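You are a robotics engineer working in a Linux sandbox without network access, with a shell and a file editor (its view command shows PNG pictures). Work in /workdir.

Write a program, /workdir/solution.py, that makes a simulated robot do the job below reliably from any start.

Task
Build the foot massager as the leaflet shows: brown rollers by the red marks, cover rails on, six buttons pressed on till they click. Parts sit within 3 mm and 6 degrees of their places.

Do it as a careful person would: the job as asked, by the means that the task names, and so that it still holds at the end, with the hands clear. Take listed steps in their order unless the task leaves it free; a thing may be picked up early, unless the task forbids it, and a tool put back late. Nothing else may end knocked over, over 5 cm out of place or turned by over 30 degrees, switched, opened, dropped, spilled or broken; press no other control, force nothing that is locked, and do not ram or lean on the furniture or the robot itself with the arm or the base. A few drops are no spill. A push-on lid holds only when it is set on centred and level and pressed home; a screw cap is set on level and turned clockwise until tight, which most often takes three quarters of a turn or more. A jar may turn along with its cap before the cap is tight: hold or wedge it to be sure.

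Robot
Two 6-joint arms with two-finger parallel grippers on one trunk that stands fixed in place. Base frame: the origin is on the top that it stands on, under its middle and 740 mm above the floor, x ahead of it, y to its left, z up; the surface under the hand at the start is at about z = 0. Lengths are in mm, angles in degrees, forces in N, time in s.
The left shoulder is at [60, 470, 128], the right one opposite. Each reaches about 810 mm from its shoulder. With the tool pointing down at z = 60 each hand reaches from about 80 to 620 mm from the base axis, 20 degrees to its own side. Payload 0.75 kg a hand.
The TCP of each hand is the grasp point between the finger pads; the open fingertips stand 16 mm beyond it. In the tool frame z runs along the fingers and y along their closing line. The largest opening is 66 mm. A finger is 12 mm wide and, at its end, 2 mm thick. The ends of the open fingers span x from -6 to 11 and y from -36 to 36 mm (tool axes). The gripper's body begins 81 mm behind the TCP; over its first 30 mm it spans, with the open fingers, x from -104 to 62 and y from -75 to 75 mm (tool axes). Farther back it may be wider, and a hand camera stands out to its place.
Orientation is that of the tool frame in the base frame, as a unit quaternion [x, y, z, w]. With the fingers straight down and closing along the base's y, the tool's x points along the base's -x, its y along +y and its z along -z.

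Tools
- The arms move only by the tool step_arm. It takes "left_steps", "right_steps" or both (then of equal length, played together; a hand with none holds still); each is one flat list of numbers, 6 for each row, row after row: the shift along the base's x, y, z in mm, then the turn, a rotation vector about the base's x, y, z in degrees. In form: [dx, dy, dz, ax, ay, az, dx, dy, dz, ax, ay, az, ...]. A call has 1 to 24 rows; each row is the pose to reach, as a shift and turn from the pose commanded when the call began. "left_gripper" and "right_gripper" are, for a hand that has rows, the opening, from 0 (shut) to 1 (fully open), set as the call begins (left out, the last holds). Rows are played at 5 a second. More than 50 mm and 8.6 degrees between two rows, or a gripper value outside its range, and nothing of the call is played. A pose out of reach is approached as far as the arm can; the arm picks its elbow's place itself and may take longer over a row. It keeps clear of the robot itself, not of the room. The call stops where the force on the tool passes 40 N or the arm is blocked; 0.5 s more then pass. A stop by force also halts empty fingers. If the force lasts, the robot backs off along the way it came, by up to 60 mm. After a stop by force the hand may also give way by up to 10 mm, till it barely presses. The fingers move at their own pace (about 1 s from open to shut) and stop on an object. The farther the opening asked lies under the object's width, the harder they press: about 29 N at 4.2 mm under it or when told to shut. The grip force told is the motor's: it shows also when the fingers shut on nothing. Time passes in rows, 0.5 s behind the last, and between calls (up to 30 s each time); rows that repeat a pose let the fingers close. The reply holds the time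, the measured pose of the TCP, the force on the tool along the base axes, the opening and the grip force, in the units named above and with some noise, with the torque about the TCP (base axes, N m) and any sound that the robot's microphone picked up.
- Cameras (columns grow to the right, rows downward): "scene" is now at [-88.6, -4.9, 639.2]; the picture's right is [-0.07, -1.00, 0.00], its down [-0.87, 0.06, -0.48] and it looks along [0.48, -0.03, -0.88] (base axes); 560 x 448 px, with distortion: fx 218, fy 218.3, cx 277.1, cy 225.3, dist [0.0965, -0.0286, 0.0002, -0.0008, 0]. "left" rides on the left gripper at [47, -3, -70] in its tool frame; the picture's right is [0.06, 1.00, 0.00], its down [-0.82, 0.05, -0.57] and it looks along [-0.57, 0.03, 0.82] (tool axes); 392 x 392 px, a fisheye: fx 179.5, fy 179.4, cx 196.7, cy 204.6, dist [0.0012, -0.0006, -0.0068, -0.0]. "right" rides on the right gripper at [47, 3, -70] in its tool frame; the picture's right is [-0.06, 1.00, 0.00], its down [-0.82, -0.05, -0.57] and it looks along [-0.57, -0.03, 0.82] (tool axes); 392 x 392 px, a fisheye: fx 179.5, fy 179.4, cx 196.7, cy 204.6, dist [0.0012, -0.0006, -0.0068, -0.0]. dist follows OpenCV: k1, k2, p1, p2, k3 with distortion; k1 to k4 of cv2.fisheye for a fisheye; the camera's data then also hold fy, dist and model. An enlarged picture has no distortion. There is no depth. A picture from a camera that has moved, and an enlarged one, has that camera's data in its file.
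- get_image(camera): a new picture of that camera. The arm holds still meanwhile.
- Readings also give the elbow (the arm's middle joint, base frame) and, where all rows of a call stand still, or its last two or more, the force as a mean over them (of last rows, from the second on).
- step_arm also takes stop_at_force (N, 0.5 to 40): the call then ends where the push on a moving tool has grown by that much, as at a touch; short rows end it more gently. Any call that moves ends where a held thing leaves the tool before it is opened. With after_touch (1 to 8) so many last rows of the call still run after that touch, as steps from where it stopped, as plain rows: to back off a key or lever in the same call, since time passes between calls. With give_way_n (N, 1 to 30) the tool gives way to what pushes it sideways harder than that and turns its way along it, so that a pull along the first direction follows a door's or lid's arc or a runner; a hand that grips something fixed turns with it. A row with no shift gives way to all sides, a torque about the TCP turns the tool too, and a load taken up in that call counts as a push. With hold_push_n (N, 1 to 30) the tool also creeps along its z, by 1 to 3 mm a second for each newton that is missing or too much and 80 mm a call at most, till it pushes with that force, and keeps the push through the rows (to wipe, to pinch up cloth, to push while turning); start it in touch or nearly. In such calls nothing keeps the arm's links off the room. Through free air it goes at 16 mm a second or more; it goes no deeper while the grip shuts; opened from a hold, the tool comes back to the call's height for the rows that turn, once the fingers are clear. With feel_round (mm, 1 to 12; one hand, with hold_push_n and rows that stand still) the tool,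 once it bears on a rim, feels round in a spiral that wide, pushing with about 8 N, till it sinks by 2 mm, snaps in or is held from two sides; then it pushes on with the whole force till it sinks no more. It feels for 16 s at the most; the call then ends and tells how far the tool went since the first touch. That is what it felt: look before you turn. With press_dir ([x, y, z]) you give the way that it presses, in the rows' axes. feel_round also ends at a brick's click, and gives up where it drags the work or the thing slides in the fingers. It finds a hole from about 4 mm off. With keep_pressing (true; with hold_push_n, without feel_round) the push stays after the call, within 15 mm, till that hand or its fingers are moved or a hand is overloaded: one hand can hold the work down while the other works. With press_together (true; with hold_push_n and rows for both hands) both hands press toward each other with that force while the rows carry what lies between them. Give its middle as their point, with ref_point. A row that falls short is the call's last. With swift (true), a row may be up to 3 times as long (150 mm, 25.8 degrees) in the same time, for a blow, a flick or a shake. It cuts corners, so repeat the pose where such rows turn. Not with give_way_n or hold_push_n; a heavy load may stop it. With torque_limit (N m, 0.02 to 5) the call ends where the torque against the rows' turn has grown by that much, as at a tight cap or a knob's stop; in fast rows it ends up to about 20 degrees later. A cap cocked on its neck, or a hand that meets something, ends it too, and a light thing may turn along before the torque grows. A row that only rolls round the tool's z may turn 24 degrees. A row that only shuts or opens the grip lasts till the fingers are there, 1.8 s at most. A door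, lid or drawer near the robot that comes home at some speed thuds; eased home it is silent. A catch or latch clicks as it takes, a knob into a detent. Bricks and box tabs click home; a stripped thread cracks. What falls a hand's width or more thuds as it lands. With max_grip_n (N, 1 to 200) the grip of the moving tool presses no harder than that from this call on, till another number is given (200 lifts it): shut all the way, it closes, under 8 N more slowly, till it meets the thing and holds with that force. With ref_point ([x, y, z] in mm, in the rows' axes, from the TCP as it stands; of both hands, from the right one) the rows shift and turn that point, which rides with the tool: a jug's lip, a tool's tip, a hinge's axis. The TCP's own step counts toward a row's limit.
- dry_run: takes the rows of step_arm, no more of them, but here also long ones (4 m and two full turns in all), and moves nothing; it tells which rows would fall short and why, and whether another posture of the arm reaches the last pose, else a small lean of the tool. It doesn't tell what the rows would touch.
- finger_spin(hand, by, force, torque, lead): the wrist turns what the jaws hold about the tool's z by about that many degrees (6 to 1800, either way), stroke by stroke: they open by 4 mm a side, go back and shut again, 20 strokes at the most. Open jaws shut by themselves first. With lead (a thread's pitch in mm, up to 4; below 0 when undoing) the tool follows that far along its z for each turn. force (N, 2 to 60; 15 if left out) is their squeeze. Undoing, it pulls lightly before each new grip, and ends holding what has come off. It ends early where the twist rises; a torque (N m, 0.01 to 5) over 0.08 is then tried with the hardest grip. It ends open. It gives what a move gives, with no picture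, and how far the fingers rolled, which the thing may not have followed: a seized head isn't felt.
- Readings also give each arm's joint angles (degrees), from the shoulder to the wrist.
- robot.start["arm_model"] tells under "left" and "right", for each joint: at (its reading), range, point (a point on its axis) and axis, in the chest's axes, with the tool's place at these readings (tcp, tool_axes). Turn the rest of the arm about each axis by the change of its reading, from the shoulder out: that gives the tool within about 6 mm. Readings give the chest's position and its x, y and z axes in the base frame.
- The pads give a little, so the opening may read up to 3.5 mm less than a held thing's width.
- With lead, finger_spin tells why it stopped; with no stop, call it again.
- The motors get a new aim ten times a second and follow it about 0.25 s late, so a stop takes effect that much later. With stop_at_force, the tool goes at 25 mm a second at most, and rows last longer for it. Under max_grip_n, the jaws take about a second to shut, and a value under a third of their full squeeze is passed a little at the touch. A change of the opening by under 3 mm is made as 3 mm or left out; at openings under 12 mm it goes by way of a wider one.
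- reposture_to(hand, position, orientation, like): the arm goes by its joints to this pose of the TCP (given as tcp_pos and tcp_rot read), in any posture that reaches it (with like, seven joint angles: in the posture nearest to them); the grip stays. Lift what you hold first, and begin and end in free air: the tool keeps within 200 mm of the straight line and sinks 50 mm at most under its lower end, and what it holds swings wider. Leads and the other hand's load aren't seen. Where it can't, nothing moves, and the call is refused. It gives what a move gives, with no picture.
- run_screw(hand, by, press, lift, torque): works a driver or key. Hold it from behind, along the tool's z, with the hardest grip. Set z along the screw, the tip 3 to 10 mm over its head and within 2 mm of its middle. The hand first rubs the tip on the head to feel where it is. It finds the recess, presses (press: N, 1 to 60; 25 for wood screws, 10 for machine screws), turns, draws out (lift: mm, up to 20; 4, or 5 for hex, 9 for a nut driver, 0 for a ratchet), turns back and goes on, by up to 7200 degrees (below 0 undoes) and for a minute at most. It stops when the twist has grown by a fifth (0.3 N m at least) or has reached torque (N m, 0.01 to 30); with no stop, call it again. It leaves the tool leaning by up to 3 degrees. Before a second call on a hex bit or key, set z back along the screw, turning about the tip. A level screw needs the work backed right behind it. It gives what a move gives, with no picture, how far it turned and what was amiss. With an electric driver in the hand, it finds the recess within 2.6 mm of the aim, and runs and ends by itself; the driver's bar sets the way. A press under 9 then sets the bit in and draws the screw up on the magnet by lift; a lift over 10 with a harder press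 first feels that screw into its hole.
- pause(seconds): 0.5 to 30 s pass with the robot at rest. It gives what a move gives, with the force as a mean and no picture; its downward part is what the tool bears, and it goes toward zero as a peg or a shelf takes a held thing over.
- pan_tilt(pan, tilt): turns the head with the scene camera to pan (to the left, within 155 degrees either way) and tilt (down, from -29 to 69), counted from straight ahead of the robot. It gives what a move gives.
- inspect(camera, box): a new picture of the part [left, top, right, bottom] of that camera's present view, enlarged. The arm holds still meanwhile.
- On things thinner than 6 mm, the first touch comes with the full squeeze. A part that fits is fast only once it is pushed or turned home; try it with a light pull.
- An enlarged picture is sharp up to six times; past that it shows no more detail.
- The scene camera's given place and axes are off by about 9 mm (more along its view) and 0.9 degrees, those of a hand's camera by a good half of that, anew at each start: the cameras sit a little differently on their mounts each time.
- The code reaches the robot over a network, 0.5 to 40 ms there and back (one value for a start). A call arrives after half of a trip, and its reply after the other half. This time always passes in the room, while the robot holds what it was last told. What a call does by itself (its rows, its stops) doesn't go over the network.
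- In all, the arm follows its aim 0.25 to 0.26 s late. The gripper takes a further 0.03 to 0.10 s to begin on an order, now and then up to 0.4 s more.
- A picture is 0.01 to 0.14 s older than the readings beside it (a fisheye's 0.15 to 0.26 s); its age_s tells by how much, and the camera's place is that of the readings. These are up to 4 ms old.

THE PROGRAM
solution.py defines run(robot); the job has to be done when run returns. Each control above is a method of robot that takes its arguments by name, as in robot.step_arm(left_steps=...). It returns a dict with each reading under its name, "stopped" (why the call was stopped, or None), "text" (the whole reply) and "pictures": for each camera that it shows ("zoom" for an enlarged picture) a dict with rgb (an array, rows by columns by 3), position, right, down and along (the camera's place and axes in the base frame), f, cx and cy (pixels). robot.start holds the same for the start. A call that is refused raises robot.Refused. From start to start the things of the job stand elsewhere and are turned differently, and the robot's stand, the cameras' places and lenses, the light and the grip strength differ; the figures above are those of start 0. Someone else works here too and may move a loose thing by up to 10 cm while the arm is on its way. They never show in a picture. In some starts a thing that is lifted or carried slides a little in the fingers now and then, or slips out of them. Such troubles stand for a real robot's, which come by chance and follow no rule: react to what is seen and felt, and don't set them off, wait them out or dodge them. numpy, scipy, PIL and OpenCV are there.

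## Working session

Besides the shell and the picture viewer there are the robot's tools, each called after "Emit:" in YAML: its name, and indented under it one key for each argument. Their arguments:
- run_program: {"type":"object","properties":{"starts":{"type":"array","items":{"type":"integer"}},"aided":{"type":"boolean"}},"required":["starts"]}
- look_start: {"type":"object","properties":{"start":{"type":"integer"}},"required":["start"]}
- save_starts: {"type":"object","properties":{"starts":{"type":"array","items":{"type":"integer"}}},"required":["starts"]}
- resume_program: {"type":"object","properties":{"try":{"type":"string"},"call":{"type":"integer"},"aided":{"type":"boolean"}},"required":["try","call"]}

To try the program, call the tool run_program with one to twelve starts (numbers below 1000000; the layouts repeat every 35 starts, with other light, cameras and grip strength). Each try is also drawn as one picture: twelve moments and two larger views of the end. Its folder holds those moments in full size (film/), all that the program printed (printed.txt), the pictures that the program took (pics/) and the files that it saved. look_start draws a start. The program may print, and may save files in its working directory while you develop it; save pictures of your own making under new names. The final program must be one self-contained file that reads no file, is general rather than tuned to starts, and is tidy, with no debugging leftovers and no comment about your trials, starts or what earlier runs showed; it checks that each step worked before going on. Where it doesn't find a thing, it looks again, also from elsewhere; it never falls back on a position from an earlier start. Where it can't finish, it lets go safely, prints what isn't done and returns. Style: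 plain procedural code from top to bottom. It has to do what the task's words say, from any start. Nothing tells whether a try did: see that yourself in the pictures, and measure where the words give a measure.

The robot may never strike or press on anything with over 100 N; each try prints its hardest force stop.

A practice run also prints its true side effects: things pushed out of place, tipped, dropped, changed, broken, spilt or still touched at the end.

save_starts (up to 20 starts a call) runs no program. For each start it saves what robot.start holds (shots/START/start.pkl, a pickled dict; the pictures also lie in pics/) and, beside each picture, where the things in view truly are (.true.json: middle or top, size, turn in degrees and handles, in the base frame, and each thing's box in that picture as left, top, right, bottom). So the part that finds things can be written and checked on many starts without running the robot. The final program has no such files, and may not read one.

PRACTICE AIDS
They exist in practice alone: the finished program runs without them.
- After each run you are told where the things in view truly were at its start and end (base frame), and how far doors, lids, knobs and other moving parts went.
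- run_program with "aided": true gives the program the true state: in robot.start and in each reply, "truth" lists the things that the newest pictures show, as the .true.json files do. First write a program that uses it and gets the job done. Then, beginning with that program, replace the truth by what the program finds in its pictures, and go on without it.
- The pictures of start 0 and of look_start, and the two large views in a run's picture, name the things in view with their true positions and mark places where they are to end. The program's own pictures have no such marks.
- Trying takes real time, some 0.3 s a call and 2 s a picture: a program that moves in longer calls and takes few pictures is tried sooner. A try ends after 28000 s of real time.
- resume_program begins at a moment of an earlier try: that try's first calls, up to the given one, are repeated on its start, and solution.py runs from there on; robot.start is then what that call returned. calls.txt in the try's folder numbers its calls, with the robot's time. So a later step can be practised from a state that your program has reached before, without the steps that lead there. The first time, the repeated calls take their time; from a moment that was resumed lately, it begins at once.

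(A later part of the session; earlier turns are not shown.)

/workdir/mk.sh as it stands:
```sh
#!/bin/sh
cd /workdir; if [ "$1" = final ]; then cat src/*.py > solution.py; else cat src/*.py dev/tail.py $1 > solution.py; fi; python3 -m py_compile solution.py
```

```bash
cd /workdir; cat dev/tail.py; echo ------; cat dev/x2.py; echo -----; cat dev/x3.py; echo ----; cat dev/blob.py; echo ----; cat dev/bad.sh dev/sum.sh; ls runs
```

```text
# ======== development tail
import pickle, time, traceback
np.set_printoptions(suppress=True,linewidth=200,precision=2)
DBG={'n':0,'depth':0,'calls':0,'t':0,'world':None,'rec':[]}
def _say(*a): print('[%d %.0fs]'%(DBG['calls'],DBG['t'])+' '*DBG['depth'],*a,flush=True)
def _p(T): return '(%.1f %.1f %.1f|%.0f %.0f)'%(*T[:3,3],heading(T[:3,0]),angle_between(T[:3,0],UP))
def _strip(v): return {k:x for k,x in v.items() if k not in('image','fields')}
def _draw(view,things,others):
    im=cv2.resize((255*(np.clip(view['image'][:,:,::-1],0,255)/255)**.85).astype(np.uint8),None,fx=1.5,fy=1.5,interpolation=cv2.INTER_CUBIC)
    for t in things:
        P,D=visible_edges(view,t,others)
        for u,v in pixels(view,carry(t['pose'],P)): cv2.circle(im,(int(((u+.5)*1.5-.5)*16),int(((v+.5)*1.5-.5)*16)),9,(0,255,0) if t['kind']!='green' else (0,0,255),-1,cv2.LINE_AA,4)
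    return im
def _save(tag,views,thing,others,args):
    DBG['n']+=1; name='f%03d_%s'%(DBG['n'],tag)
    ims=[_draw(v,[thing],others) for v in views]; h=max(i.shape[0] for i in ims)
    cv2.imwrite(name+'.jpg',np.concatenate([np.pad(i,((0,h-len(i)),(0,0),(0,0))) for i in ims],1),[cv2.IMWRITE_JPEG_QUALITY,80])
    DBG['rec'].append((name,[_strip(v) for v in views],args,others,thing)); return name
def _wrap(name,after=None,before=None):
    if name not in globals(): return
    f=globals()[name]
    def g(*a,**k):
        if before: before(*a,**k)
        DBG['depth']+=1
        try: r=f(*a,**k)
        finally: DBG['depth']-=1
        if after: after(r,*a,**k)
        return r
    globals()[name]=g
def _fp(r,views,rough,others,spread=None):
    _say(_save(r['kind'],views,r,others,(rough,spread)),_p(r['pose']),'moved',gap(r['pose'],rough['pose']),'agr %.2f'%r['agreement'])
def _ff(r,world,views,rough,spread,others=()):
    o=list(others)+[dict(kind=s['kind'],pose=(r or rough)['pose']@s['place']) for st in world['steps'] for s in st if s['filled']]
    _say(_save('frame',views,r or rough,o,(rough,spread)),*((_p(r['pose']),'moved',gap(r['pose'],rough['pose']),'agr %.2f sh %.2f'%(r['agreement'],r['share'])) if r else ['NOT FOUND']))
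_wrap('fit_part',_fp); _wrap('fit_button',_fp); _wrap('fit_frame',_ff)
_wrap('take',lambda r,w,p,s:_say('take ->',r and (r['arm']['hand'],'direct' if r['direct'] else 'relay','cost %.1f'%r['cost'],'tilt %.0f'%angle_between(tool_pose(r['arm'])[:3,2],-UP),'open',r['arm']['opening'])),lambda w,p,s:_say('TAKE',p['kind'],_p(p['pose'])))
_wrap('settle',lambda r,ro,arm,an,goal,*a:_say('settle',r,gap(tool_pose(arm)@an,goal)))
_wrap('lower',lambda r,ro,arm,goal,*a:_say('lower',gap(held_part(arm)['pose'],goal),arm['force']))
_wrap('has_entered',lambda r,w,arm,goal:_say('entered',r,gap(held_part(arm)['pose'],goal)))
_wrap('line_up',lambda r,w,arm,s:DBG.update(goal=r and r[1]) or (r is None and _say('line_up -> None')))
_wrap('attain',lambda r,ro,arm,tool,*a,**k:r or _say('attain -> False',gap(tool_pose(arm),tool),arm['force']))
_wrap('push_home',lambda r,w,arm,s:_say('PUSH HOME',s['kind'],arm['clicked'])); _wrap('proves_empty',lambda r,w,s:_say('SECOND LOOK',s['kind'],'empty' if r else 'sits'))
_wrap('visit',lambda r,w,t:_say('VISIT',t,r and r['hand'])); _wrap('review',lambda r,w:_say('review',len(all_seats(w,True))))
_wrap('search',lambda r,w,k:[_say('SOUGHT',p['kind'],_p(p['pose'])) for p in w['loose'] if p.get('sought')])
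_wrap('fit_on',lambda r,w,arm,s:_say('fit_on ->',r)); _wrap('set_down',lambda r,w,arm,s:_say('set_down ->',r,r and _p(w['loose'][-1]['pose'])))
_wrap('sits',lambda r,*a:_say('sits',r)); _wrap('bear_down',lambda r,ro,arm,*a,**k:_say('press',arm['clicked'],gap(held_part(arm)['pose'],DBG['goal'])[:3] if arm['held'] else tool_pose(arm)[:3,3],arm['force']))
_wrap('look_at_held',lambda r,w,arm,**k:_say('held',r,_p(arm['held']['pose']),'open',arm['opening']))
_wrap('survey',lambda r,w:_say('survey',r,[(p['kind'][:3],*p['pose'][:2,3].astype(int).tolist()) for p in w['loose']]))
_wrap('calibrate',lambda r,w:_say('calibrate',r,[a['offsets'] for a in w['arms']]))
def _send(r,ro,arm,cmds,**k):
    h=arm['hand']; DBG.setdefault('lags',[]).append((DBG['calls'],h,cmds[-1].copy(),arm['q'].copy(),arm['force'].copy(),r[h+'_ft_torque'],arm['held'] and arm['held']['kind'],r['stopped'],list(k),arm['way'].copy(),arm['opening']))
    if arm['held'] and arm['opening']<WIDTHS[arm['held']['kind']]-4.5 and not k: _say('EMPTY HAND',_p(tool_pose(arm)))
_wrap('send',_send)
_wrap('make_world',lambda r,ro:DBG.update(world=r))
def _check(w,*a):
    arms=[dict(x,lens={k:v for k,v in x['lens'].items() if k!='rgb'}) for x in w['arms']]
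    DBG.setdefault('checks',{})[DBG['calls']]=pickle.dumps(dict({k:v for k,v in w.items() if k not in('robot','scene')},arms=arms))
_wrap('advance',None,_check)
class _Robot:
    def __init__(s,r): s.r=r; s.start=r.start; s.Refused=r.Refused
    def __getattr__(s,n):
        def f(**k):
            r=getattr(s.r,n)(**k); DBG['calls']+=1; DBG['t']=r.get('time_s',DBG['t'])
            if r.get('stopped') and 'it sank' not in r['stopped']: _say('STOPPED',r['stopped'])
            x=[l for l in r.get('text','').split('\n') if any(w in l.lower() for w in('sound','heard','click','thud'))]
            if x: _say('SOUND',x)
            return r
        return f
_run=run
def run(robot):
    t0=time.time()
    try: globals().get('experiment',_run)(_Robot(robot))
    except Exception: traceback.print_exc(file=__import__('sys').stdout)
    pickle.dump((DBG['rec'],{k:v for k,v in DBG['world'].items() if k not in('robot','scene')}),open('log.pkl','wb')); pickle.dump(DBG.get('lags'),open('lags.pkl','wb')); pickle.dump(DBG.get('checks'),open('checks.pkl','wb'))
    for l in DBG.get('notes',[])[-6:]: print(l)
    print(' '*2400)
    print('left:',[s['kind'] for st in DBG['world']['steps'] for s in st if not s['filled']],'real %.0f s, cpu %.0f'%(time.time()-t0,time.process_time()))
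def _restore(robot,blob):
    import base64,zlib
    W=pickle.loads(zlib.decompress(base64.b64decode(blob))); W['robot']=robot; DBG['world']=W
    for a in W['arms']:
        a['lens']=dict(a['lens'],rgb=np.zeros((392,392,3),np.uint8))
    return W
------
def _resume(robot):
    W=_restore(robot,BLOB)
    for a in W['arms']: a['q']=inverse(a,read_tool(robot.start,a['hand']))
    W['troubles']=[]
    return W
-----
def experiment(robot):
    W=_resume(robot); survey(W); print(fill(W,W['steps'][3]))
----
import sys,pickle,zlib,base64
C=pickle.load(open('/workdir/runs/%s/checks.pkl'%sys.argv[1],'rb'))
if len(sys.argv)<3: print(list(C))
else: open('/workdir/dev/blob.txt','w').write('BLOB=%r\n'%base64.b64encode(zlib.compress(C[int(sys.argv[2])])).decode())
----
#!/bin/sh
# only the unusual lines of runs
for r in "$@"; do echo "== $r"; grep "STOPPED\|EMPTY\|-> None\|-> False\|held False\|sits False\|entered False\|NOT FOUND\|survey False\|press False\|Traceback\|Error\|thud\|calibrate False\|NOTE\|PUSH\|SECOND\|SOUGHT\|VISIT\|review" /workdir/runs/$r/printed.txt | sed 's/  */ /g; s/\[ /[/g' | cut -c1-${W:-100} | head -${N:-200}; done
#!/bin/sh
# compact view of a run's log
grep -v "f[0-9]*_\(frame\|button\|rail\|smooth\|ribbed\|green\) (\|held True\|sits True\|^ *$\|SOUND \['heard: snap" runs/$1/printed.txt | sed 's/  */ /g; s/\[ /[/g' | cut -c1-${2:-120}
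002_start1
004_start0
005_start0
006_start0
007_start0
008_start0
009_start12
009_start26
009_start27
009_start31
009_start4
009_start5
010_start0
011_start0
012_start0
013_start2
013_start40
014_start2
014_start40
015_start2
015_start40
016_start26
016_start5
017_start7
018_start7
019_start12
019_start5
020_start5
021_start39
021_start43
021_start47
021_start54
021_start61
021_start67
022_start0
023_start0
024_start48
024_start59
024_start66
024_start89
025_start59
```

```bash
cd /workdir; head -c 7000 runs/025_start59/printed.txt; cat dev/lib.py
```

```text
[6 0s]  f001_frame (306.0 58.4 -0.2|-86 90) moved [22.05 -1.56 -0.22  0.02 -0.01  1.97] agr 0.80 sh 0.77
[6 0s]  f002_frame (306.1 58.4 -0.2|-86 90) moved [ 6.06 -1.55 -0.24  0.03 -0.01  1.97] agr 0.80 sh 0.77
[6 0s]  f003_frame (306.1 58.4 -0.2|-86 90) moved [-9.94 -1.56 -0.23  0.02 -0.01  1.97] agr 0.80 sh 0.77
[6 0s]  f004_frame (306.1 58.4 -0.2|-86 90) moved [ 0.02  0.05 -0.07  0.    0.01 -0.  ] agr 0.80 sh 0.77
[6 0s] survey True [('rai', 336, 411), ('rai', 338, 358), ('rai', 361, -280), ('rib', 732, -237), ('but', 334, -331), ('but', 436, -331), ('but', 384, -331), ('but', 89, -343), ('but', 276, -381), ('but', 486, -331)]
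[6 0s]  TAKE ribbed (732.9 -237.6 15.7|81 90)
[8 580s]   f005_ribbed (734.8 -236.2 10.9|89 90) moved [ 1.91  1.46 -4.84 -0.46  0.1   8.13] agr 0.77
[11 587s]   f006_ribbed (734.7 -235.4 10.3|89 90) moved [-0.15  0.73 -0.58  0.28 -0.    0.27] agr 0.63
[15 594s]   settle False [-1.04  0.87  0.57 -0.82 -3.5  -2.99]
[18 598s]   settle True [-0.31 -0.91 -0.58 -0.08 -0.26 -0.56]
[20 603s]   EMPTY HAND (694.3 -289.0 37.4|-75 105)
[21 603s]    f007_ribbed (-47.0 -0.1 32.2|-180 70) moved [-1.66 -0.11  1.65  0.17 -2.17  0.41] agr 0.57
[22 603s]    f008_ribbed (-49.6 1.0 5.0|178 111) moved [ 7.61  0.97  8.83  0.63 -3.21 -1.96] agr 0.21
[22 603s]    f009_ribbed (-52.3 -0.4 10.7|179 108) moved [-11.05  -0.41  14.62   0.29  -0.92  -0.92] agr 0.25
[22 603s]    f010_ribbed (-57.6 -0.2 24.4|178 101) moved [ 0.99 -0.23 19.54  0.33 -3.98 -1.59] agr 0.33
[22 603s]    f011_ribbed (-47.0 0.7 15.6|180 84) moved [-4.39  0.65 10.7  -0.16 13.83 -0.03] agr 0.35
[22 603s]    f012_ribbed (-60.6 -0.1 33.1|178 97) moved [-2.21 -0.1  19.38 -0.08 -9.56 -2.46] agr 0.41
[22 603s]    f013_ribbed (-45.8 0.4 16.5|-180 81) moved [-3.42  0.37  2.79 -0.01  6.89  0.46] agr 0.34
[22 603s]    f014_ribbed (-46.9 0.2 31.5|180 70) moved [ 9.71  0.2   9.18 -0.16  7.14 -0.37] agr 0.45
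[22 603s]    f015_ribbed (-47.0 0.4 31.7|180 70) moved [-6.38  0.37  9.32 -0.01  7.11 -0.03] agr 0.52
[22 603s]    f016_ribbed (-45.7 0.5 30.0|180 69) moved [ 7.66  0.46 -0.58 -0.06 -1.68 -0.2 ] agr 0.47
[22 603s]    f017_ribbed (-45.3 0.6 29.6|-180 69) moved [-7.94  0.63 -0.95  0.07 -1.56  0.02] agr 0.52
[22 603s]    f018_ribbed (-45.7 0.4 30.0|180 69) moved [  3.03   0.43  -8.09  -0.11 -11.74  -0.46] agr 0.46
[22 603s]    f019_ribbed (-47.8 -1.5 50.8|-177 55) moved [-15.03  -1.46  12.72   1.14   2.47   1.71] agr 0.39
[22 603s]    f020_ribbed (-44.8 -0.5 64.2|177 41) moved [-1.85 -0.47 19.48 -1.25  6.81 -1.3 ] agr 0.70
[22 603s]    f021_ribbed (-43.5 -1.9 64.0|-180 39) moved [-16.56  -1.85  19.29   0.1    8.3    0.22] agr 0.72
[22 603s]    f022_ribbed (-43.6 -0.5 62.5|-179 41) moved [-7.61 -0.53 12.24  0.7  -3.03  0.61] agr 0.59
[22 603s]    f023_ribbed (-42.8 -1.0 64.9|179 38) moved [-22.82  -1.    14.68  -0.41  -0.5   -0.32] agr 0.69
[22 603s]    f024_ribbed (-26.4 0.1 60.4|180 25) moved [ 1.87  0.07  5.97 -0.03  2.37 -0.01] agr 0.81
[22 603s]    f025_ribbed (-26.7 -0.2 60.0|-180 26) moved [-14.4   -0.18   5.52   0.15   1.81   0.08] agr 0.82
[22 603s]   held True (-26.7 -0.2 60.0|-180 26) open 6.8
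[22 603s]  take -> ('right', 'relay', 'cost 31.1', 'tilt 48', 'open', 6.8)
[24 621s]    EMPTY HAND (575.3 -287.2 156.1|-74 105)
[26 630s]    EMPTY HAND (410.1 -358.7 142.3|90 135)
[27 630s]    f026_ribbed (-32.8 -0.5 64.0|-179 29) moved [-6.14 -0.3   4.02  0.3  -3.38  0.12] agr 0.55
[28 630s]    f027_ribbed (-61.7 0.9 29.8|-177 51) moved [ 0.13  1.13 -0.86  0.86 14.44  2.05] agr 0.42
[28 630s]    f028_ribbed (-46.6 1.4 28.7|179 72) moved [-0.77  1.61 -1.97 -0.43 -6.71 -1.17] agr 0.42
[28 630s]    f029_ribbed (-70.2 0.2 37.6|-177 57) moved [-13.15   0.37  -2.09   1.41  -0.79   1.91] agr 0.46
[28 630s]    f030_ribbed (-36.5 -0.4 40.8|-178 52) moved [ 4.58 -0.17  1.14  0.86  4.14  1.1 ] agr 0.19
[28 630s]    f031_ribbed (-51.6 -1.6 68.0|-178 46) moved [-0.8  -1.4  20.28  0.97 -0.18  1.08] agr 0.28
[28 630s]    f032_ribbed (-40.4 -1.7 65.7|-178 35) moved [-5.54 -1.47 17.98  0.55 10.61  0.81] agr 0.56
[28 630s]    f033_ribbed (-49.1 -1.0 69.9|179 41) moved [-5.8  -0.86 15.39 -0.8  -5.58 -0.6 ] agr 0.53
[28 630s]    f034_ribbed (-40.6 0.4 70.2|177 33) moved [-13.29   0.61  15.66  -1.73   2.96  -1.04] agr 0.54
[28 630s]    f035_ribbed (-41.9 -0.5 66.1|179 36) moved [ -7.23  -0.35   6.14  -0.44 -10.71  -0.2 ] agr 0.57
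[28 630s]    f036_ribbed (-31.6 -0.8 69.9|-180 24) moved [-12.9   -0.66   9.98   0.03   1.28   0.02] agr 0.44
[28 630s]    f037_ribbed (-32.8 1.3 85.1|171 26) moved [ -7.58   1.47  21.28  -3.94 -10.38  -1.31] agr 0.40
[28 630s]    f038_ribbed (-10.9 0.2 56.0|-173 12) moved [-1.71  0.42 -7.77  1.17  4.03  0.26] agr 0.16
[28 630s]    f039_ribbed (1.8 0.2 52.6|-173 12) moved [ 17.12   0.36 -13.33   1.26  -5.98   0.12] agr 0.28
[28 630s]    f040_ribbed (1.9 -0.4 52.8|-170 12) moved [  1.17  -0.25 -13.14   1.76  -5.74   0.19] agr 0.30
[28 630s]    f041_ribbed (-8.9 -0.8 65.1|25 5) moved [-3.8  -0.57 -1.28 -2.12 -0.2   0.16] agr 0.23
[28 630s]    f042_ribbed (7.8 0.0 67.2|0 18) moved [-3.12  0.18  0.82 -0.25 13.35  0.22] agr 0.13
[28 630s]    f043_ribbed (0.3 -0.3 56.7|7 11) moved [-4.68 -0.11 -8.19 -1.42 -3.88  0.36] agr 0.20
[28 630s]    f044_ribbed (10.1 0.1 65.8|-0 20) moved [-10.94   0.32   0.81  -0.1    5.39   0.02] agr 0.13
[28 630s]   held False (-26.7 -0.2 60.0|-180 26) open 6.8
[29 647s]   EMPTY HAND (411.6 -357.6 61.5|90 135)
[30 648s]    EMPTY HAND (410.0 -359.1 58.9|90 134)
[31 650s]    EMPTY HAND (410.5 -358.9 54.8|90 134)
[32 651s]    EMPTY HAND (410.4 -359.0 54.6|90 134)
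[33 652s]    EMPTY HAND (411.3 -359.2 53.8|91 134)
[33 652s]   lower [ 0.8   0.04  0.05  1.2   0.65 -0.08] [1.41 1.15 0.81]
[34 653s]   EMPTY HAND (411.4 -359.2 53.3|91 134)
[36 658s]  set_down -> True (410.8 -420.0 15.7|-90 90)
[36 658s]  TAKE ribbed (410.8 -420.0 15.7|-90 90)
[40 668s]   f045_ribbed (402.2 -423.8 14.1|-90 90) moved [-8.61 -3.87 -1.61 -0.35  0.    0.69] agr 1.07
[43 672s]   f046_ribbed (402.1 -423.1 14.5|90 90) moved [-0.13  0.69  0.38  0.08  0.    0.04] agr 1.14
[46 678s]   settle True [-0.68 -0.03  0.05  0.27 -0.01 -0.15]
[49 682s]    f047_ribbed (4.3 0.4 5.2|-180 95) moved [ 0.72  0.37  1.2  -0.02  2.8   0.25] agr 0.93
[49 682s]   held True (4.3 0.4 5.2|-180 95) open 29.6
[49 682s]  take -> ('right', 'direct', 'cost 0.8', 'tilt 8', 'open', 29.6)
[50 684s]      STOPPED stopped in row 6 (right hand): the held thing left the tool; the commanded pose is now the measured one
[50 684s]     EMPTY HAND (402.6 -418.5 109.8|-90 82)
[50 684s]    attain -> False [ 1.67 -0.25  1.51 -0.02 -0.06 -0.4 ] [ 0.07 -0.1  -3.1 ]
[52 692s]     EMPTY HAND (369.9 1.9 101.2|95 85)
[52 692s]    held False (4.3 0.4 5.2|-180 95) open 0.0
[52 692s]   line_up -> None
[52 692s]  fit_on -> False
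[52 692s]  set_down -> False False
[59 697s]  f048_frame (306.1 58.4 -0.2|-86 90) moved [22.06 -1.56 -0.24  0.02 -0.02  1.97] agr 0.80 sh 0.77
[59 697s]  f049_frame (306.1 58.4 -0.2|-86 90) moved [ 6.07 -1.56 -0.24  0.02 -0.03  1.97] agr 0.80 sh 0.77
[5import sys,glob,pickle,time; sys.path.insert(0,'/workdir')
from tools import *
import os
exec(compile(''.join(open(f).read() for f in sorted(glob.glob('/workdir/src/*.py'))),'/workdir/v/all.py','exec'))
open('/workdir/v/all.py','w').write(''.join(open(f).read() for f in sorted(glob.glob('/workdir/src/*.py'))))
np.set_printoptions(suppress=True,linewidth=200,precision=2)
def draw(view,things,scale=2,others=(),col=(0,255,0),im=None,gamma=.8):
    if im is None: im=cv2.resize((255*(bgr(view)/255)**gamma).astype(np.uint8),None,fx=scale,fy=scale,interpolation=cv2.INTER_CUBIC)
    for t in things:
        P,D=visible_edges(view,t,others)
        for u,v in pixels(view,carry(t['pose'],P)):
            cv2.circle(im,(int(((u+.5)*scale-.5)*16),int(((v+.5)*scale-.5)*16)),11,col,-1,cv2.LINE_AA,4)
    return im
def load(run,k,cam):
    j=json.load(open(f'runs/{run}/pics/{k:03d}_{cam}.json')); j['rgb']=cv2.imread(f'runs/{run}/pics/{k:03d}_{cam}.png')[:,:,::-1].copy()
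    return make_view(j,told_camera(j))
def surveys(run):
    names=[os.path.basename(f)[:-5] for f in glob.glob(f'runs/{run}/pics/*.json')]
    return sorted(k for n in names for k in [int(n.split('_')[0])] if n.endswith('scene') and all(f'{k+i:03d}_zoom' in names for i in (1,2,3,4,5)))
def world_at(run,k):
    Cs=pickle.load(open(f'runs/{run}/checks.pkl','rb')); ks=[c for c in sorted(Cs) if c>=k]
    return pickle.loads(Cs[ks[0]]) if ks else pickle.load(open(f'runs/{run}/log.pkl','rb'))[1]
```

```bash
cd /workdir; dev/sum.sh 025_start59 150 | tail -n +30 | head -70; grep -n "SOUND" runs/025_start59/printed.txt | head
```

```text
[59 697s] TAKE ribbed (407.7 -432.7 15.7|90 90)
[66 717s] settle True [0.3 0.28 0.93 0.19 -0.04 0.16]
[69 722s] take -> ('right', 'direct', 'cost 0.8', 'tilt 8', 'open', 29.6)
[87 748s] settle False [-0.12 -0.33 -1.18 -1.96 0.9 -0.11]
[96 760s] lower [1.04 -0.12 0.65 -1.43 1.03 0.26] [-1.3 -1.94 3.12]
[97 760s] entered True [0.08 -0.58 0.79 -1.14 1.27 0.06]
[103 768s] fit_on -> True
True
left: ['rail', 'rail', 'rail', 'button', 'button', 'button', 'button', 'button', 'button'] real 128 s, cpu 57
```

```bash
cd /workdir; cp -r src old/src_026; ./mk.sh
```

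```text
(no output)
```

Emit:
run_program:
  starts: [83,124,94,101]

```text
start 83: the program ran to its end; ended at 1478 s after 1056 calls; force stops 0; side effects: none; picture: runs/026_start83/film.png
truly, at the start (base frame, mm): roller frame middle [293.0, -7.0, 29.0], turned 179.0 degrees; smooth foot roller middle [392.0, 270.0, 23.0], turned -95.0 degrees; ribbed foot roller middle [232.0, 297.0, 23.0], turned -54.0 degrees; knobbed foot roller middle [458.0, 264.0, 23.0], turned -95.0 degrees; ribbed foot roller middle [325.0, 276.0, 23.0], turned -95.0 degrees; smooth foot roller middle [323.0, -200.0, 23.0], turned -90.0 degrees; ribbed foot roller middle [455.0, -200.0, 23.0], turned -90.0 degrees; knobbed foot roller middle [170.0, -252.0, 19.0], turned -15.0 degrees; ribbed foot roller middle [389.0, -200.0, 23.0], turned -90.0 degrees; cover rail middle [366.0, 353.0, 14.0], turned -95.0 degrees; cover rail middle [370.0, 404.0, 14.0], turned -95.0 degrees; cover rail middle [355.0, -281.0, 14.0], turned -90.0 degrees; wooden button middle [166.0, -338.0, 9.0], turned -147.0 degrees; wooden button middle [280.0, -333.0, 17.0], turned -90.0 degrees; wooden button middle [330.0, -333.0, 17.0], turned -90.0 degrees; wooden button middle [380.0, -333.0, 17.0], turned -90.0 degrees
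truly, at the end (base frame, mm): roller frame middle [293.0, -7.0, 29.0], turned 179.0 degrees; smooth foot roller middle [237.0, 62.0, 31.0], turned 179.0 degrees; ribbed foot roller middle [348.0, 16.0, 31.0], turned -1.0 degrees; knobbed foot roller middle [348.0, -31.0, 31.0], turned -1.0 degrees; ribbed foot roller middle [237.0, 17.0, 31.0], turned 179.0 degrees; smooth foot roller middle [349.0, 62.0, 31.0], turned -1.0 degrees; ribbed foot roller middle [348.0, -77.0, 31.0], turned 179.0 degrees; knobbed foot roller middle [237.0, -29.0, 31.0], turned 179.0 degrees; ribbed foot roller middle [237.0, -74.0, 31.0], turned -1.0 degrees; cover rail middle [293.0, -7.0, 42.0], turned 179.0 degrees; cover rail middle [404.0, -9.0, 42.0], turned 179.0 degrees; cover rail middle [182.0, -6.0, 42.0], turned -1.0 degrees; wooden button middle [183.0, 88.0, 57.0], turned 98.0 degrees; wooden button middle [180.0, -98.0, 57.0], turned -106.0 degrees; wooden button middle [402.0, -102.0, 57.0], turned 158.0 degrees; wooden button middle [291.0, -100.0, 57.0], turned -120.0 degrees
   0.    0.  ] agr 1.22
[1056 1469s] review 17
The massager is built.
                                                                                                                                                                                                                                                                                                                                                                                                                                                                                                                                                                                                                                                                                                                                                                                                                                                                                                                                                                                                                                                                                                                                                                                                                                                                                  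                                                                                                                                                                                                                                                                                                                                                                                                                                                                                                                                                                                                                                                                                                                                                                                                                                                                                                                                                                                                                                                                                                                                                                                                              
left: [] real 825 s, cpu 177

start 124: the program ran to its end; ended at 1205 s after 797 calls; force stops 0; side effects: none; picture: runs/026_start124/film.png
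truly, at the start (base frame, mm): roller frame middle [333.0, 2.0, 29.0], turned -10.0 degrees; smooth foot roller middle [378.0, 210.0, 23.0], turned -90.0 degrees; ribbed foot roller middle [246.0, 210.0, 23.0], turned -90.0 degrees; knobbed foot roller middle [444.0, 211.0, 23.0], turned -90.0 degrees; ribbed foot roller middle [312.0, 210.0, 23.0], turned -90.0 degrees; smooth foot roller middle [323.0, -250.0, 23.0], turned -90.0 degrees; ribbed foot roller middle [455.0, -250.0, 23.0], turned -90.0 degrees; knobbed foot roller middle [178.0, -238.0, 20.0], turned 13.0 degrees; ribbed foot roller middle [389.0, -250.0, 23.0], turned -90.0 degrees; cover rail middle [343.0, 291.0, 14.0], turned -90.0 degrees; cover rail middle [334.0, 365.0, 13.0], turned -107.0 degrees; cover rail middle [355.0, -331.0, 14.0], turned -90.0 degrees; wooden button middle [162.0, -389.0, 9.0], turned -14.0 degrees; wooden button middle [256.0, -435.0, 9.0], turned -162.0 degrees; wooden button middle [330.0, -383.0, 17.0], turned -90.0 degrees; wooden button middle [368.0, -411.0, 12.0], turned -148.0 degrees
truly, at the end (base frame, mm): roller frame middle [333.0, 2.0, 29.0], turned -11.0 degrees; smooth foot roller middle [376.0, -76.0, 31.0], turned 169.0 degrees; ribbed foot roller middle [400.0, 60.0, 31.0], turned -11.0 degrees; knobbed foot roller middle [282.0, 35.0, 31.0], turned 169.0 degrees; ribbed foot roller middle [292.0, 79.0, 31.0], turned -11.0 degrees; smooth foot roller middle [265.0, -56.0, 31.0], turned -11.0 degrees; ribbed foot roller middle [384.0, -31.0, 31.0], turned 169.0 degrees; knobbed foot roller middle [392.0, 14.0, 31.0], turned 170.0 degrees; ribbed foot roller middle [274.0, -11.0, 31.0], turned -11.0 degrees; cover rail middle [224.0, 22.0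, 42.0], turned 169.0 degrees; cover rail middle [442.0, -19.0, 42.0], turned -11.0 degrees; cover rail middle [333.0, 2.0, 42.0], turned -11.0 degrees; wooden button middle [459.0, 73.0, 57.0], turned -154.0 degrees; wooden button middle [207.0, -69.0, 57.0], turned -171.0 degrees; wooden button middle [425.0, -110.0, 57.0], turned 163.0 degrees; wooden button middle [350.0, 93.0, 57.0], turned -33.0 degrees
    0.    0.  ] agr 1.25
[797 1198s] review 17
The massager is built.
                                                                                                                                                                                                                                                                                                                                                                                                                                                                                                                                                                                                                                                                                                                                                                                                                                                                                                                                                                                                                                                                                                                                                                                                                                                                                                                                                                                                                                                                                                                                                                                                                                                                                                                                                                                                                                                                                                                                                                                             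                                                                                                                                                                                                                                                                                                                                                                                                                                                                                                   
left: [] real 662 s, cpu 143

start 94: the program ran to its end; ended at 1614 s after 1017 calls; force stops 0; side effects: none; picture: runs/026_start94/film.png
truly, at the start (base frame, mm): roller frame middle [302.0, 58.0, 29.0], turned -86.0 degrees; smooth foot roller middle [375.0, 276.0, 23.0], turned -87.0 degrees; ribbed foot roller middle [243.0, 270.0, 23.0], turned -87.0 degrees; knobbed foot roller middle [470.0, 251.0, 24.0], turned -78.0 degrees; ribbed foot roller middle [309.0, 273.0, 23.0], turned -87.0 degrees; smooth foot roller middle [323.0, -200.0, 23.0], turned -90.0 degrees; ribbed foot roller middle [455.0, -200.0, 23.0], turned -90.0 degrees; knobbed foot roller middle [172.0, -200.0, 19.0], turned -21.0 degrees; ribbed foot roller middle [389.0, -164.0, 23.0], turned -91.0 degrees; cover rail middle [337.0, 355.0, 14.0], turned -87.0 degrees; cover rail middle [335.0, 406.0, 14.0], turned -87.0 degrees; cover rail middle [355.0, -281.0, 14.0], turned -90.0 degrees; wooden button middle [85.0, -343.0, 9.0], turned 136.0 degrees; wooden button middle [273.0, -383.0, 9.0], turned 175.0 degrees; wooden button middle [330.0, -333.0, 17.0], turned -90.0 degrees; wooden button middle [380.0, -333.0, 17.0], turned -90.0 degrees
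truly, at the end (base frame, mm): roller frame middle [302.0, 57.0, 29.0], turned -86.0 degrees; smooth foot roller middle [230.0, 109.0, 31.0], turned -86.0 degrees; ribbed foot roller middle [367.0, 118.0, 31.0], turned -86.0 degrees; knobbed foot roller middle [321.0, 115.0, 31.0], turned -86.0 degrees; ribbed foot roller middle [276.0, 112.0, 31.0], turned -86.0 degrees; smooth foot roller middle [238.0, -2.0, 31.0], turned -86.0 degrees; ribbed foot roller middle [374.0, 6.0, 31.0], turned -86.0 degrees; knobbed foot roller middle [329.0, 4.0, 31.0], turned 94.0 degrees; ribbed foot roller middle [283.0, 0.0, 31.0], turned -86.0 degrees; cover rail middle [295.0, 169.0, 42.0], turned -86.0 degrees; cover rail middle [302.0, 58.0, 42.0], turned -86.0 degrees; cover rail middle [310.0, -54.0, 42.0], turned -86.0 degrees; wooden button middle [395.0, 64.0, 57.0], turned -96.0 degrees; wooden button middle [202.0, 162.0, 57.0], turned -140.0 degrees; wooden button middle [217.0, -60.0, 57.0], turned 65.0 degrees; wooden button middle [402.0, -47.0, 57.0], turned 51.0 degrees
   0.    0.  ] agr 1.32
[1017 1608s] review 17
The massager is built.
                                                                                                                                                                                                                                                                                                                                                                                                                                                                                                                                                                                                                                                                                                                                                                                                                                                                                                                                                                                                                                                                                                                                                                                                                                                                                   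                                                                                                                                                                                                                                                                                                                                                                                                                                                                                                                                                                                                                                                                                                                                                                                                                                                                                                                                                                                                                                                                                                                                                                                                             
left: [] real 913 s, cpu 185

start 101: the program ran to its end; ended at 2629 s after 1552 calls; force stops 0; side effects: none; picture: runs/026_start101/film.png
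truly, at the start (base frame, mm): roller frame middle [296.0, 22.0, 29.0], turned -88.0 degrees; smooth foot roller middle [373.0, 272.0, 23.0], turned -92.0 degrees; ribbed foot roller middle [239.0, 246.0, 23.0], turned -94.0 degrees; knobbed foot roller middle [439.0, 269.0, 23.0], turned -92.0 degrees; ribbed foot roller middle [307.0, 275.0, 23.0], turned -92.0 degrees; smooth foot roller middle [323.0, -200.0, 23.0], turned -90.0 degrees; ribbed foot roller middle [455.0, -200.0, 23.0], turned -90.0 degrees; knobbed foot roller middle [102.0, -228.0, 16.0], turned -152.0 degrees; ribbed foot roller middle [389.0, -200.0, 23.0], turned -90.0 degrees; cover rail middle [342.0, 355.0, 14.0], turned -92.0 degrees; cover rail middle [344.0, 405.0, 14.0], turned -92.0 degrees; cover rail middle [355.0, -281.0, 14.0], turned -90.0 degrees; wooden button middle [145.0, -371.0, 9.0], turned 124.0 degrees; wooden button middle [177.0, -338.0, 9.0], turned 13.0 degrees; wooden button middle [351.0, -384.0, 9.0], turned 171.0 degrees; wooden button middle [393.0, -361.0, 12.0], turned 1.0 degrees
truly, at the end (base frame, mm): roller frame middle [296.0, 21.0, 29.0], turned -88.0 degrees; smooth foot roller middle [225.0, 75.0, 31.0], turned -89.0 degrees; ribbed foot roller middle [363.0, 79.0, 31.0], turned -88.0 degrees; knobbed foot roller middle [317.0, 78.0, 31.0], turned 92.0 degrees; ribbed foot roller middle [272.0, 77.0, 31.0], turned -88.0 degrees; smooth foot roller middle [228.0, -37.0, 31.0], turned -88.0 degrees; ribbed foot roller middle [366.0, -33.0, 31.0], turned 92.0 degrees; knobbed foot roller middle [320.0, -34.0, 31.0], turned -88.0 degrees; ribbed foot roller middle [274.0, -35.0, 31.0], turned -88.0 degrees; cover rail middle [293.0, 133.0, 42.0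], turned -88.0 degrees; cover rail middle [296.0, 21.0, 42.0], turned -88.0 degrees; cover rail middle [299.0, -90.0, 42.0], turned -88.0 degrees; wooden button middle [389.0, 24.0, 57.0], turned -81.0 degrees; wooden button middle [392.0, -87.0, 57.0], turned -12.0 degrees; wooden button middle [386.0, 135.0, 57.0], turned -22.0 degrees; wooden button middle [200.0, 130.0, 57.0], turned 176.0 degrees
 -0.    0.  ] agr 1.27
[1552 2623s] review 17
The massager is built.
                                                                                                                                                                                                                                                                                                                                                                                                                                                                                                                                                                                                                                                                                                                                                                                                                                                                                                                                                                                                                                                                                                                                                                                                                                                                                                                                                                                                                                                                                                                                                                                                                                                                                                                                                                                                                                                                                                                                                                                                     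                                                                                                                                                                                                                                                                                                                                                                                                                                                                                           
left: [] real 1436 s, cpu 359
```

```bash
cd /workdir; N=45 W=110 dev/bad.sh 026_start83 026_start124 026_start94; N=90 W=110 dev/bad.sh 026_start101
```

```text
== 026_start83
[408 644s] review 8
[451 697s] entered False [0.84 1.62 20.96 -0.24 -0.19 0.28]
[523 771s] entered False [0.76 -1.26 21.12 -0.09 -0.04 0.07]
[543 789s] entered False [0.31 -0.64 20.13 -0.01 -0.28 0.01]
[618 865s] entered False [0.26 -1.24 20.42 -0.09 -0.61 0.11]
[635 880s] entered False [0.63 -1.5 20.66 0.03 -0.75 -0.15]
[655 898s] entered False [2.33 0.13 20.86 -0.02 -0.68 0.28]
[673 914s] entered False [1.05 -2.27 20.88 0.07 -0.13 0.01]
[695 935s] entered False [-0.65 -2.41 20.99 0.03 -0.78 -0.03]
[718 957s] entered False [2.39 -1.17 21.33 0.38 -0.44 0.22]
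[736 973s] entered False [0.01 -1.67 20.74 -0.12 -0.49 0.01]
[737 977s] fit_on -> False
[817 1072s] f191_frame NOT FOUND
[818 1072s] review 11
[998 1376s] press False [2.85 11.05 2.78] [-1.3 -1.11 -0.36]
[999 1376s] entered False [2.03 12.14 2.78 2. -0.27 0.37]
[1000 1378s] fit_on -> False
[1056 1469s] review 17
== 026_start124
[11 20s] f004_frame NOT FOUND
[13 23s] f005_frame NOT FOUND
[32 71s] f012_frame NOT FOUND
[401 617s] review 8
[566 799s] review 11
[797 1198s] review 17
== 026_start94
[245 390s] take -> None
[381 577s] review 8
[549 752s] review 11
[669 968s] press False [6.99 4.64 -1.53] [0.88 0.94 -0.93]
[670 968s] entered False [7.52 4.24 9.11 2.66 -1.46 0.98]
[671 970s] fit_on -> False
[685 998s] set_down -> False False
[788 1187s] press False [6.91 -6.47 6.13] [0.24 -5.17 5.78]
[789 1187s] entered False [7.74 -6.26 6.66 -0.37 2.99 0.31]
[792 1192s] attain -> False [-1.37 -1.79 -8.37 -1.12 0.36 0.07] [0.19 2.46 -2.2 ]
[802 1217s] press False [-3.65 8.06 6.65] [0.51 -0.58 5.9 ]
[803 1217s] held False (2.3 -0.0 9.3|-0 158) open 19.8
[803 1217s] entered False [-2.79 8.33 7.08 1.19 -0.65 1.79]
[806 1222s] attain -> False [-2.4 -1.84 -7.41 -0.91 0.32 -0.14] [0.89 4.08 -2.06]
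[815 1248s] press False [-3.49 6.9 7.29] [1.51 -1.85 4.29]
[816 1248s] entered False [-4. 6.46 12.22 2.43 -0.84 -0.72]
[819 1253s] attain -> False [-1.04 0.3 -6.26 -0.49 0.1 0.41] [1.1 6.77 -1.34]
[833 1285s] press False [3.04 -5.48 10.97] [2.06 -2.96 6.51]
[834 1285s] entered False [3.79 -5.28 11.29 0.48 1.56 -0.36]
[837 1290s] attain -> False [-4.36 -1.1 -7.58 -0.95 0.32 0.24] [1.31 3.23 2.07]
[837 1290s] fit_on -> False
[1017 1608s] review 17
== 026_start101
[20 37s] f008_frame NOT FOUND
[384 575s] review 8
[545 742s] review 11
[827 1278s] press False [4.78 -0.21 -2.83] [1.01 -0.82 -0.07]
[828 1278s] entered False [7.67 0.24 5.69 -1.14 -1.2 -0.87]
[829 1281s] fit_on -> False
[842 1305s] set_down -> False False
[958 1525s] press False [8.11 1.6 -0.44] [1.07 -1.51 0.56]
[959 1525s] entered False [10.22 2.72 9.25 -1.8 -2.08 -0.72]
[960 1528s] fit_on -> False
[972 1550s] set_down -> False False
[1007 1611s] press False [-8.84 -0.73 1.92] [-0.16 -0.15 0.41]
[1008 1611s] entered False [-9.33 0.02 9.2 -0.99 0.45 -0.08]
[1009 1614s] fit_on -> False
[1023 1640s] set_down -> False False
[1115 1814s] press False [2.88 2.34 -2.98] [-0.52 0.77 0.16]
[1116 1814s] entered False [5.85 4.17 10.39 -0.14 -0.94 0.92]
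[1117 1817s] fit_on -> False
[1131 1842s] set_down -> False False
[1393 2340s] press False [8.31 -3.11 -1.86] [-1.7 2.83 -1.16]
[1394 2340s] entered False [10.39 -2.93 8.93 -1.81 -1.79 -0.13]
[1395 2343s] fit_on -> False
[1408 2370s] set_down -> False False
[1552 2623s] review 17
```

```bash
cd /workdir; dev/sum.sh 026_start101 130 | awk -F'[[ ]' '$2>=545 && $2<=1140' | cut -c1-125
```

```text
[545 742s] review 11
[545 742s] TAKE button (342.2 -386.8 9.0|0 0)
[555 772s] settle True [-0.23 0.15 -0.33 0.12 -0.04 -0. ]
[558 776s] take -> ('right', 'relay', 'cost 11.5', 'tilt 30', 'open', 19.9)
[568 794s] lower [0.37 0.4 0.67 0.11 -0.68 -0.01] [1.23 0.35 8.25]
[571 800s] set_down -> True (430.4 -419.6 10.5|119 90)
[571 800s] TAKE button (421.7 -337.0 17.0|0 0)
[581 821s] settle True [-0.48 -0.19 -0.82 -0.06 0.21 -0.2 ]
[584 825s] take -> ('right', 'direct', 'cost 2.1', 'tilt 23', 'open', 19.6)
[596 839s] settle True [0.23 -0.17 0.35 0.53 0.89 -0.12]
[597 841s] press True [0.86 1.4 0.4 ] [0.08 -0.3 6.06]
[600 846s] fit_on -> True
[600 846s] TAKE button (170.4 -336.2 9.0|0 0)
[611 870s] settle True [-0.69 -0.48 -0.22 0.15 -0.17 0.15]
[614 874s] take -> ('right', 'relay', 'cost 11.5', 'tilt 29', 'open', 19.6)
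[623 890s] lower [-0.04 0.57 3.25 0.85 -0. -0.06] [0.35 -1.12 11.41]
[626 895s] set_down -> True (69.4 -99.2 10.5|-14 90)
[626 895s] TAKE button (471.6 -337.0 17.0|0 0)
[636 917s] settle True [0.39 -0.21 0.68 0.25 0.04 -0. ]
[639 921s] take -> ('right', 'direct', 'cost 2.3', 'tilt 22', 'open', 19.9)
[651 936s] settle True [-0.83 -0.02 -0.3 0.19 0.31 0.53]
[653 941s] press True [0.66 0.82 -2.14] [0.37 0.42 -2.36]
[656 947s] fit_on -> True
[656 947s] TAKE button (385.2 -364.0 9.0|0 0)
[668 978s] settle True [-0.19 -0.83 -0.43 -0.21 -0.37 -0.03]
[671 982s] take -> ('right', 'relay', 'cost 4.4', 'tilt 9', 'open', 20.2)
[681 1000s] lower [-0.51 -0.28 -0.33 -0.49 -0.17 -0.64] [0.3 0.6 2.17]
[684 1006s] set_down -> True (109.5 79.7 9.0|0 0)
[684 1006s] TAKE button (109.5 79.7 9.0|0 0)
[697 1035s] settle True [-0.3 0.27 1.03 -0.12 0.04 0.09]
[700 1039s] take -> ('left', 'direct', 'cost 1.5', 'tilt 15', 'open', 19.6)
[711 1050s] settle True [-0.67 -0.11 0.55 -0.3 0.17 0.43]
[712 1052s] press True [-0.94 -1.01 -0.1 ] [-0.18 -1.19 6.47]
[715 1058s] fit_on -> True
[715 1058s] TAKE button (430.4 -419.6 10.5|119 90)
[725 1087s] settle True [-0.33 0.57 0.05 -0.08 0.72 0.23]
[728 1091s] take -> ('right', 'relay', 'cost 11.6', 'tilt 32', 'open', 19.9)
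[740 1108s] lower [1.15 0.44 0.89 0.24 -1.14 0.11] [0.09 -0.11 10.4 ]
[743 1114s] set_down -> True (431.2 -399.6 10.5|44 90)
[743 1114s] TAKE button (431.2 -399.6 10.5|44 90)
[753 1135s] settle True [-0.26 -0.5 0.99 0.56 -0.04 -0.08]
[756 1140s] take -> ('right', 'relay', 'cost 11.7', 'tilt 30', 'open', 19.9)
[765 1155s] lower [-0.22 -0.53 0.2 -1.23 -0.07 0.34] [-1.17 -0.4 2.06]
[768 1161s] set_down -> True (489.8 -420.5 10.5|105 90)
[768 1161s] TAKE button (489.8 -420.5 10.5|105 90)
[779 1188s] settle True [0.13 0.1 -0.1 0.65 -0.07 0.04]
[782 1192s] take -> ('right', 'relay', 'cost 6.8', 'tilt 29', 'open', 19.9)
[791 1209s] lower [1.09 -0.44 -0.24 0.48 -0.24 -0.2 ] [0.22 -3.26 1.86]
[796 1217s] set_down -> True (111.1 219.6 9.0|0 0)
[796 1217s] TAKE button (111.1 219.6 9.0|0 0)
[810 1251s] settle True [0.04 0.05 0.33 -0.51 -0.03 0.19]
[813 1255s] take -> ('left', 'direct', 'cost 1.5', 'tilt 14', 'open', 19.9)
[825 1268s] settle True [-0.09 0.06 -1.76 -0.09 0.28 0.18]
[827 1278s] press False [4.78 -0.21 -2.83] [1.01 -0.82 -0.07]
[828 1278s] entered False [7.67 0.24 5.69 -1.14 -1.2 -0.87]
[829 1281s] fit_on -> False
[839 1299s] lower [-0.11 0.28 -0.33 -1.3 0.05 -0.03] [-0.1 -1.45 2.51]
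[842 1305s] set_down -> False False
[850 1311s] survey True [('but', 134, -369), ('but', 74, -98), ('but', 112, 247)]
[850 1311s] TAKE button (112.2 247.6 9.0|0 0)
[859 1337s] settle True [0.51 -0.28 0.96 -0.65 -0.04 -0.05]
[862 1342s] take -> ('left', 'relay', 'cost 11.5', 'tilt 29', 'open', 19.9)
[872 1360s] lower [-0.08 0.6 0.33 -0.51 1.84 0.38] [-0.73 -1.59 1.92]
[875 1365s] set_down -> True (109.9 160.6 10.5|15 90)
[875 1365s] TAKE button (74.3 -98.7 9.0|0 0)
[889 1402s] settle True [0.08 -0.49 -0.53 -0.14 -0.55 -0.24]
[892 1406s] take -> ('right', 'relay', 'cost 11.6', 'tilt 30', 'open', 19.9)
[902 1424s] lower [0.72 0.05 0.44 -1.27 -0.91 0.3 ] [1.37 -0.07 3.14]
[905 1430s] set_down -> True (430.8 -420.0 10.5|120 90)
[905 1430s] TAKE button (109.9 160.6 10.5|15 90)
[918 1457s] settle True [-0.65 0.28 -0.59 0.1 -0.18 -0.07]
[921 1461s] take -> ('left', 'relay', 'cost 6.8', 'tilt 30', 'open', 19.9)
[929 1475s] lower [0.44 0.19 0.34 -0.49 1.16 0.18] [-0.57 -3.1 5.21]
[932 1480s] set_down -> True (170.4 180.2 9.0|0 0)
[932 1480s] TAKE button (170.4 180.2 9.0|0 0)
[942 1500s] settle True [0.45 -0.37 0.45 -0.57 -0.35 -0.18]
[945 1504s] take -> ('left', 'direct', 'cost 1.5', 'tilt 14', 'open', 19.9)
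[956 1517s] settle True [0.12 -0.54 -0.4 -0.63 -0.18 -0.43]
[958 1525s] press False [8.11 1.6 -0.44] [1.07 -1.51 0.56]
[959 1525s] entered False [10.22 2.72 9.25 -1.8 -2.08 -0.72]
[960 1528s] fit_on -> False
[969 1545s] lower [1.15 -1.19 0.42 -0.69 -0.48 -0.33] [0.26 -0.91 2.42]
[972 1550s] set_down -> False False
[980 1555s] survey True [('but', 172, 179), ('but', 134, -369), ('but', 425, -424)]
[980 1555s] TAKE button (172.9 179.4 9.0|0 0)
[989 1582s] settle True [0.41 0.61 0.72 -0.11 -0. -0.09]
[992 1586s] take -> ('left', 'direct', 'cost 1.5', 'tilt 15', 'open', 19.6)
[1005 1601s] settle False [0.8 -1.51 6.17 -1.06 -0.46 0.01]
[1007 1611s] press False [-8.84 -0.73 1.92] [-0.16 -0.15 0.41]
[1008 1611s] entered False [-9.33 0.02 9.2 -0.99 0.45 -0.08]
[1009 1614s] fit_on -> False
[1020 1634s] lower [-0.01 -0.44 0.35 -1.08 -0.5 0.03] [0.46 -0.87 2.42]
[1023 1640s] set_down -> False False
[1031 1645s] survey True [('but', 425, -424), ('but', 134, -369), ('but', 152, 229)]
[1031 1645s] TAKE button (152.7 229.9 9.0|0 0)
[1043 1675s] settle True [0.59 0.84 0.01 -0.35 -0.37 0.03]
[1046 1680s] take -> ('left', 'relay', 'cost 9.1', 'tilt 1', 'open', 19.6)
[1056 1698s] lower [-0.18 0.38 0.59 0.09 0.05 0.58] [0.58 -0.75 2.32]
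[1059 1704s] set_down -> True (309.8 180.4 10.5|76 90)
[1059 1704s] TAKE button (425.6 -424.7 9.0|0 0)
[1070 1729s] settle True [0.26 0.14 0.54 0.64 0.37 0.11]
[1073 1734s] take -> ('right', 'relay', 'cost 6.9', 'tilt 29', 'open', 19.6)
[1082 1750s] lower [-0.75 0.19 0.24 -0.05 0.47 0.72] [-0.16 1.15 1.78]
[1086 1758s] set_down -> True (149.2 200.2 9.0|0 0)
[1086 1758s] TAKE button (149.2 200.2 9.0|0 0)
[1099 1788s] settle True [0.34 -0.22 0.73 0.06 0.16 0.07]
[1102 1792s] take -> ('left', 'direct', 'cost 1.5', 'tilt 15', 'open', 19.9)
[1113 1803s] settle True [-0.2 0.3 0.59 0.28 0.14 0.26]
[1115 1814s] press False [2.88 2.34 -2.98] [-0.52 0.77 0.16]
[1116 1814s] entered False [5.85 4.17 10.39 -0.14 -0.94 0.92]
[1117 1817s] fit_on -> False
[1128 1836s] lower [-0.13 -0.23 0.22 -1.29 -0.06 0.23] [0.33 -1.11 1.78]
[1131 1842s] set_down -> False False
[1139 1848s] survey True [('but', 152, 202), ('but', 134, -369), ('but', 314, 194)]
[1139 1848s] TAKE button (152.7 202.1 9.0|0 0)
```

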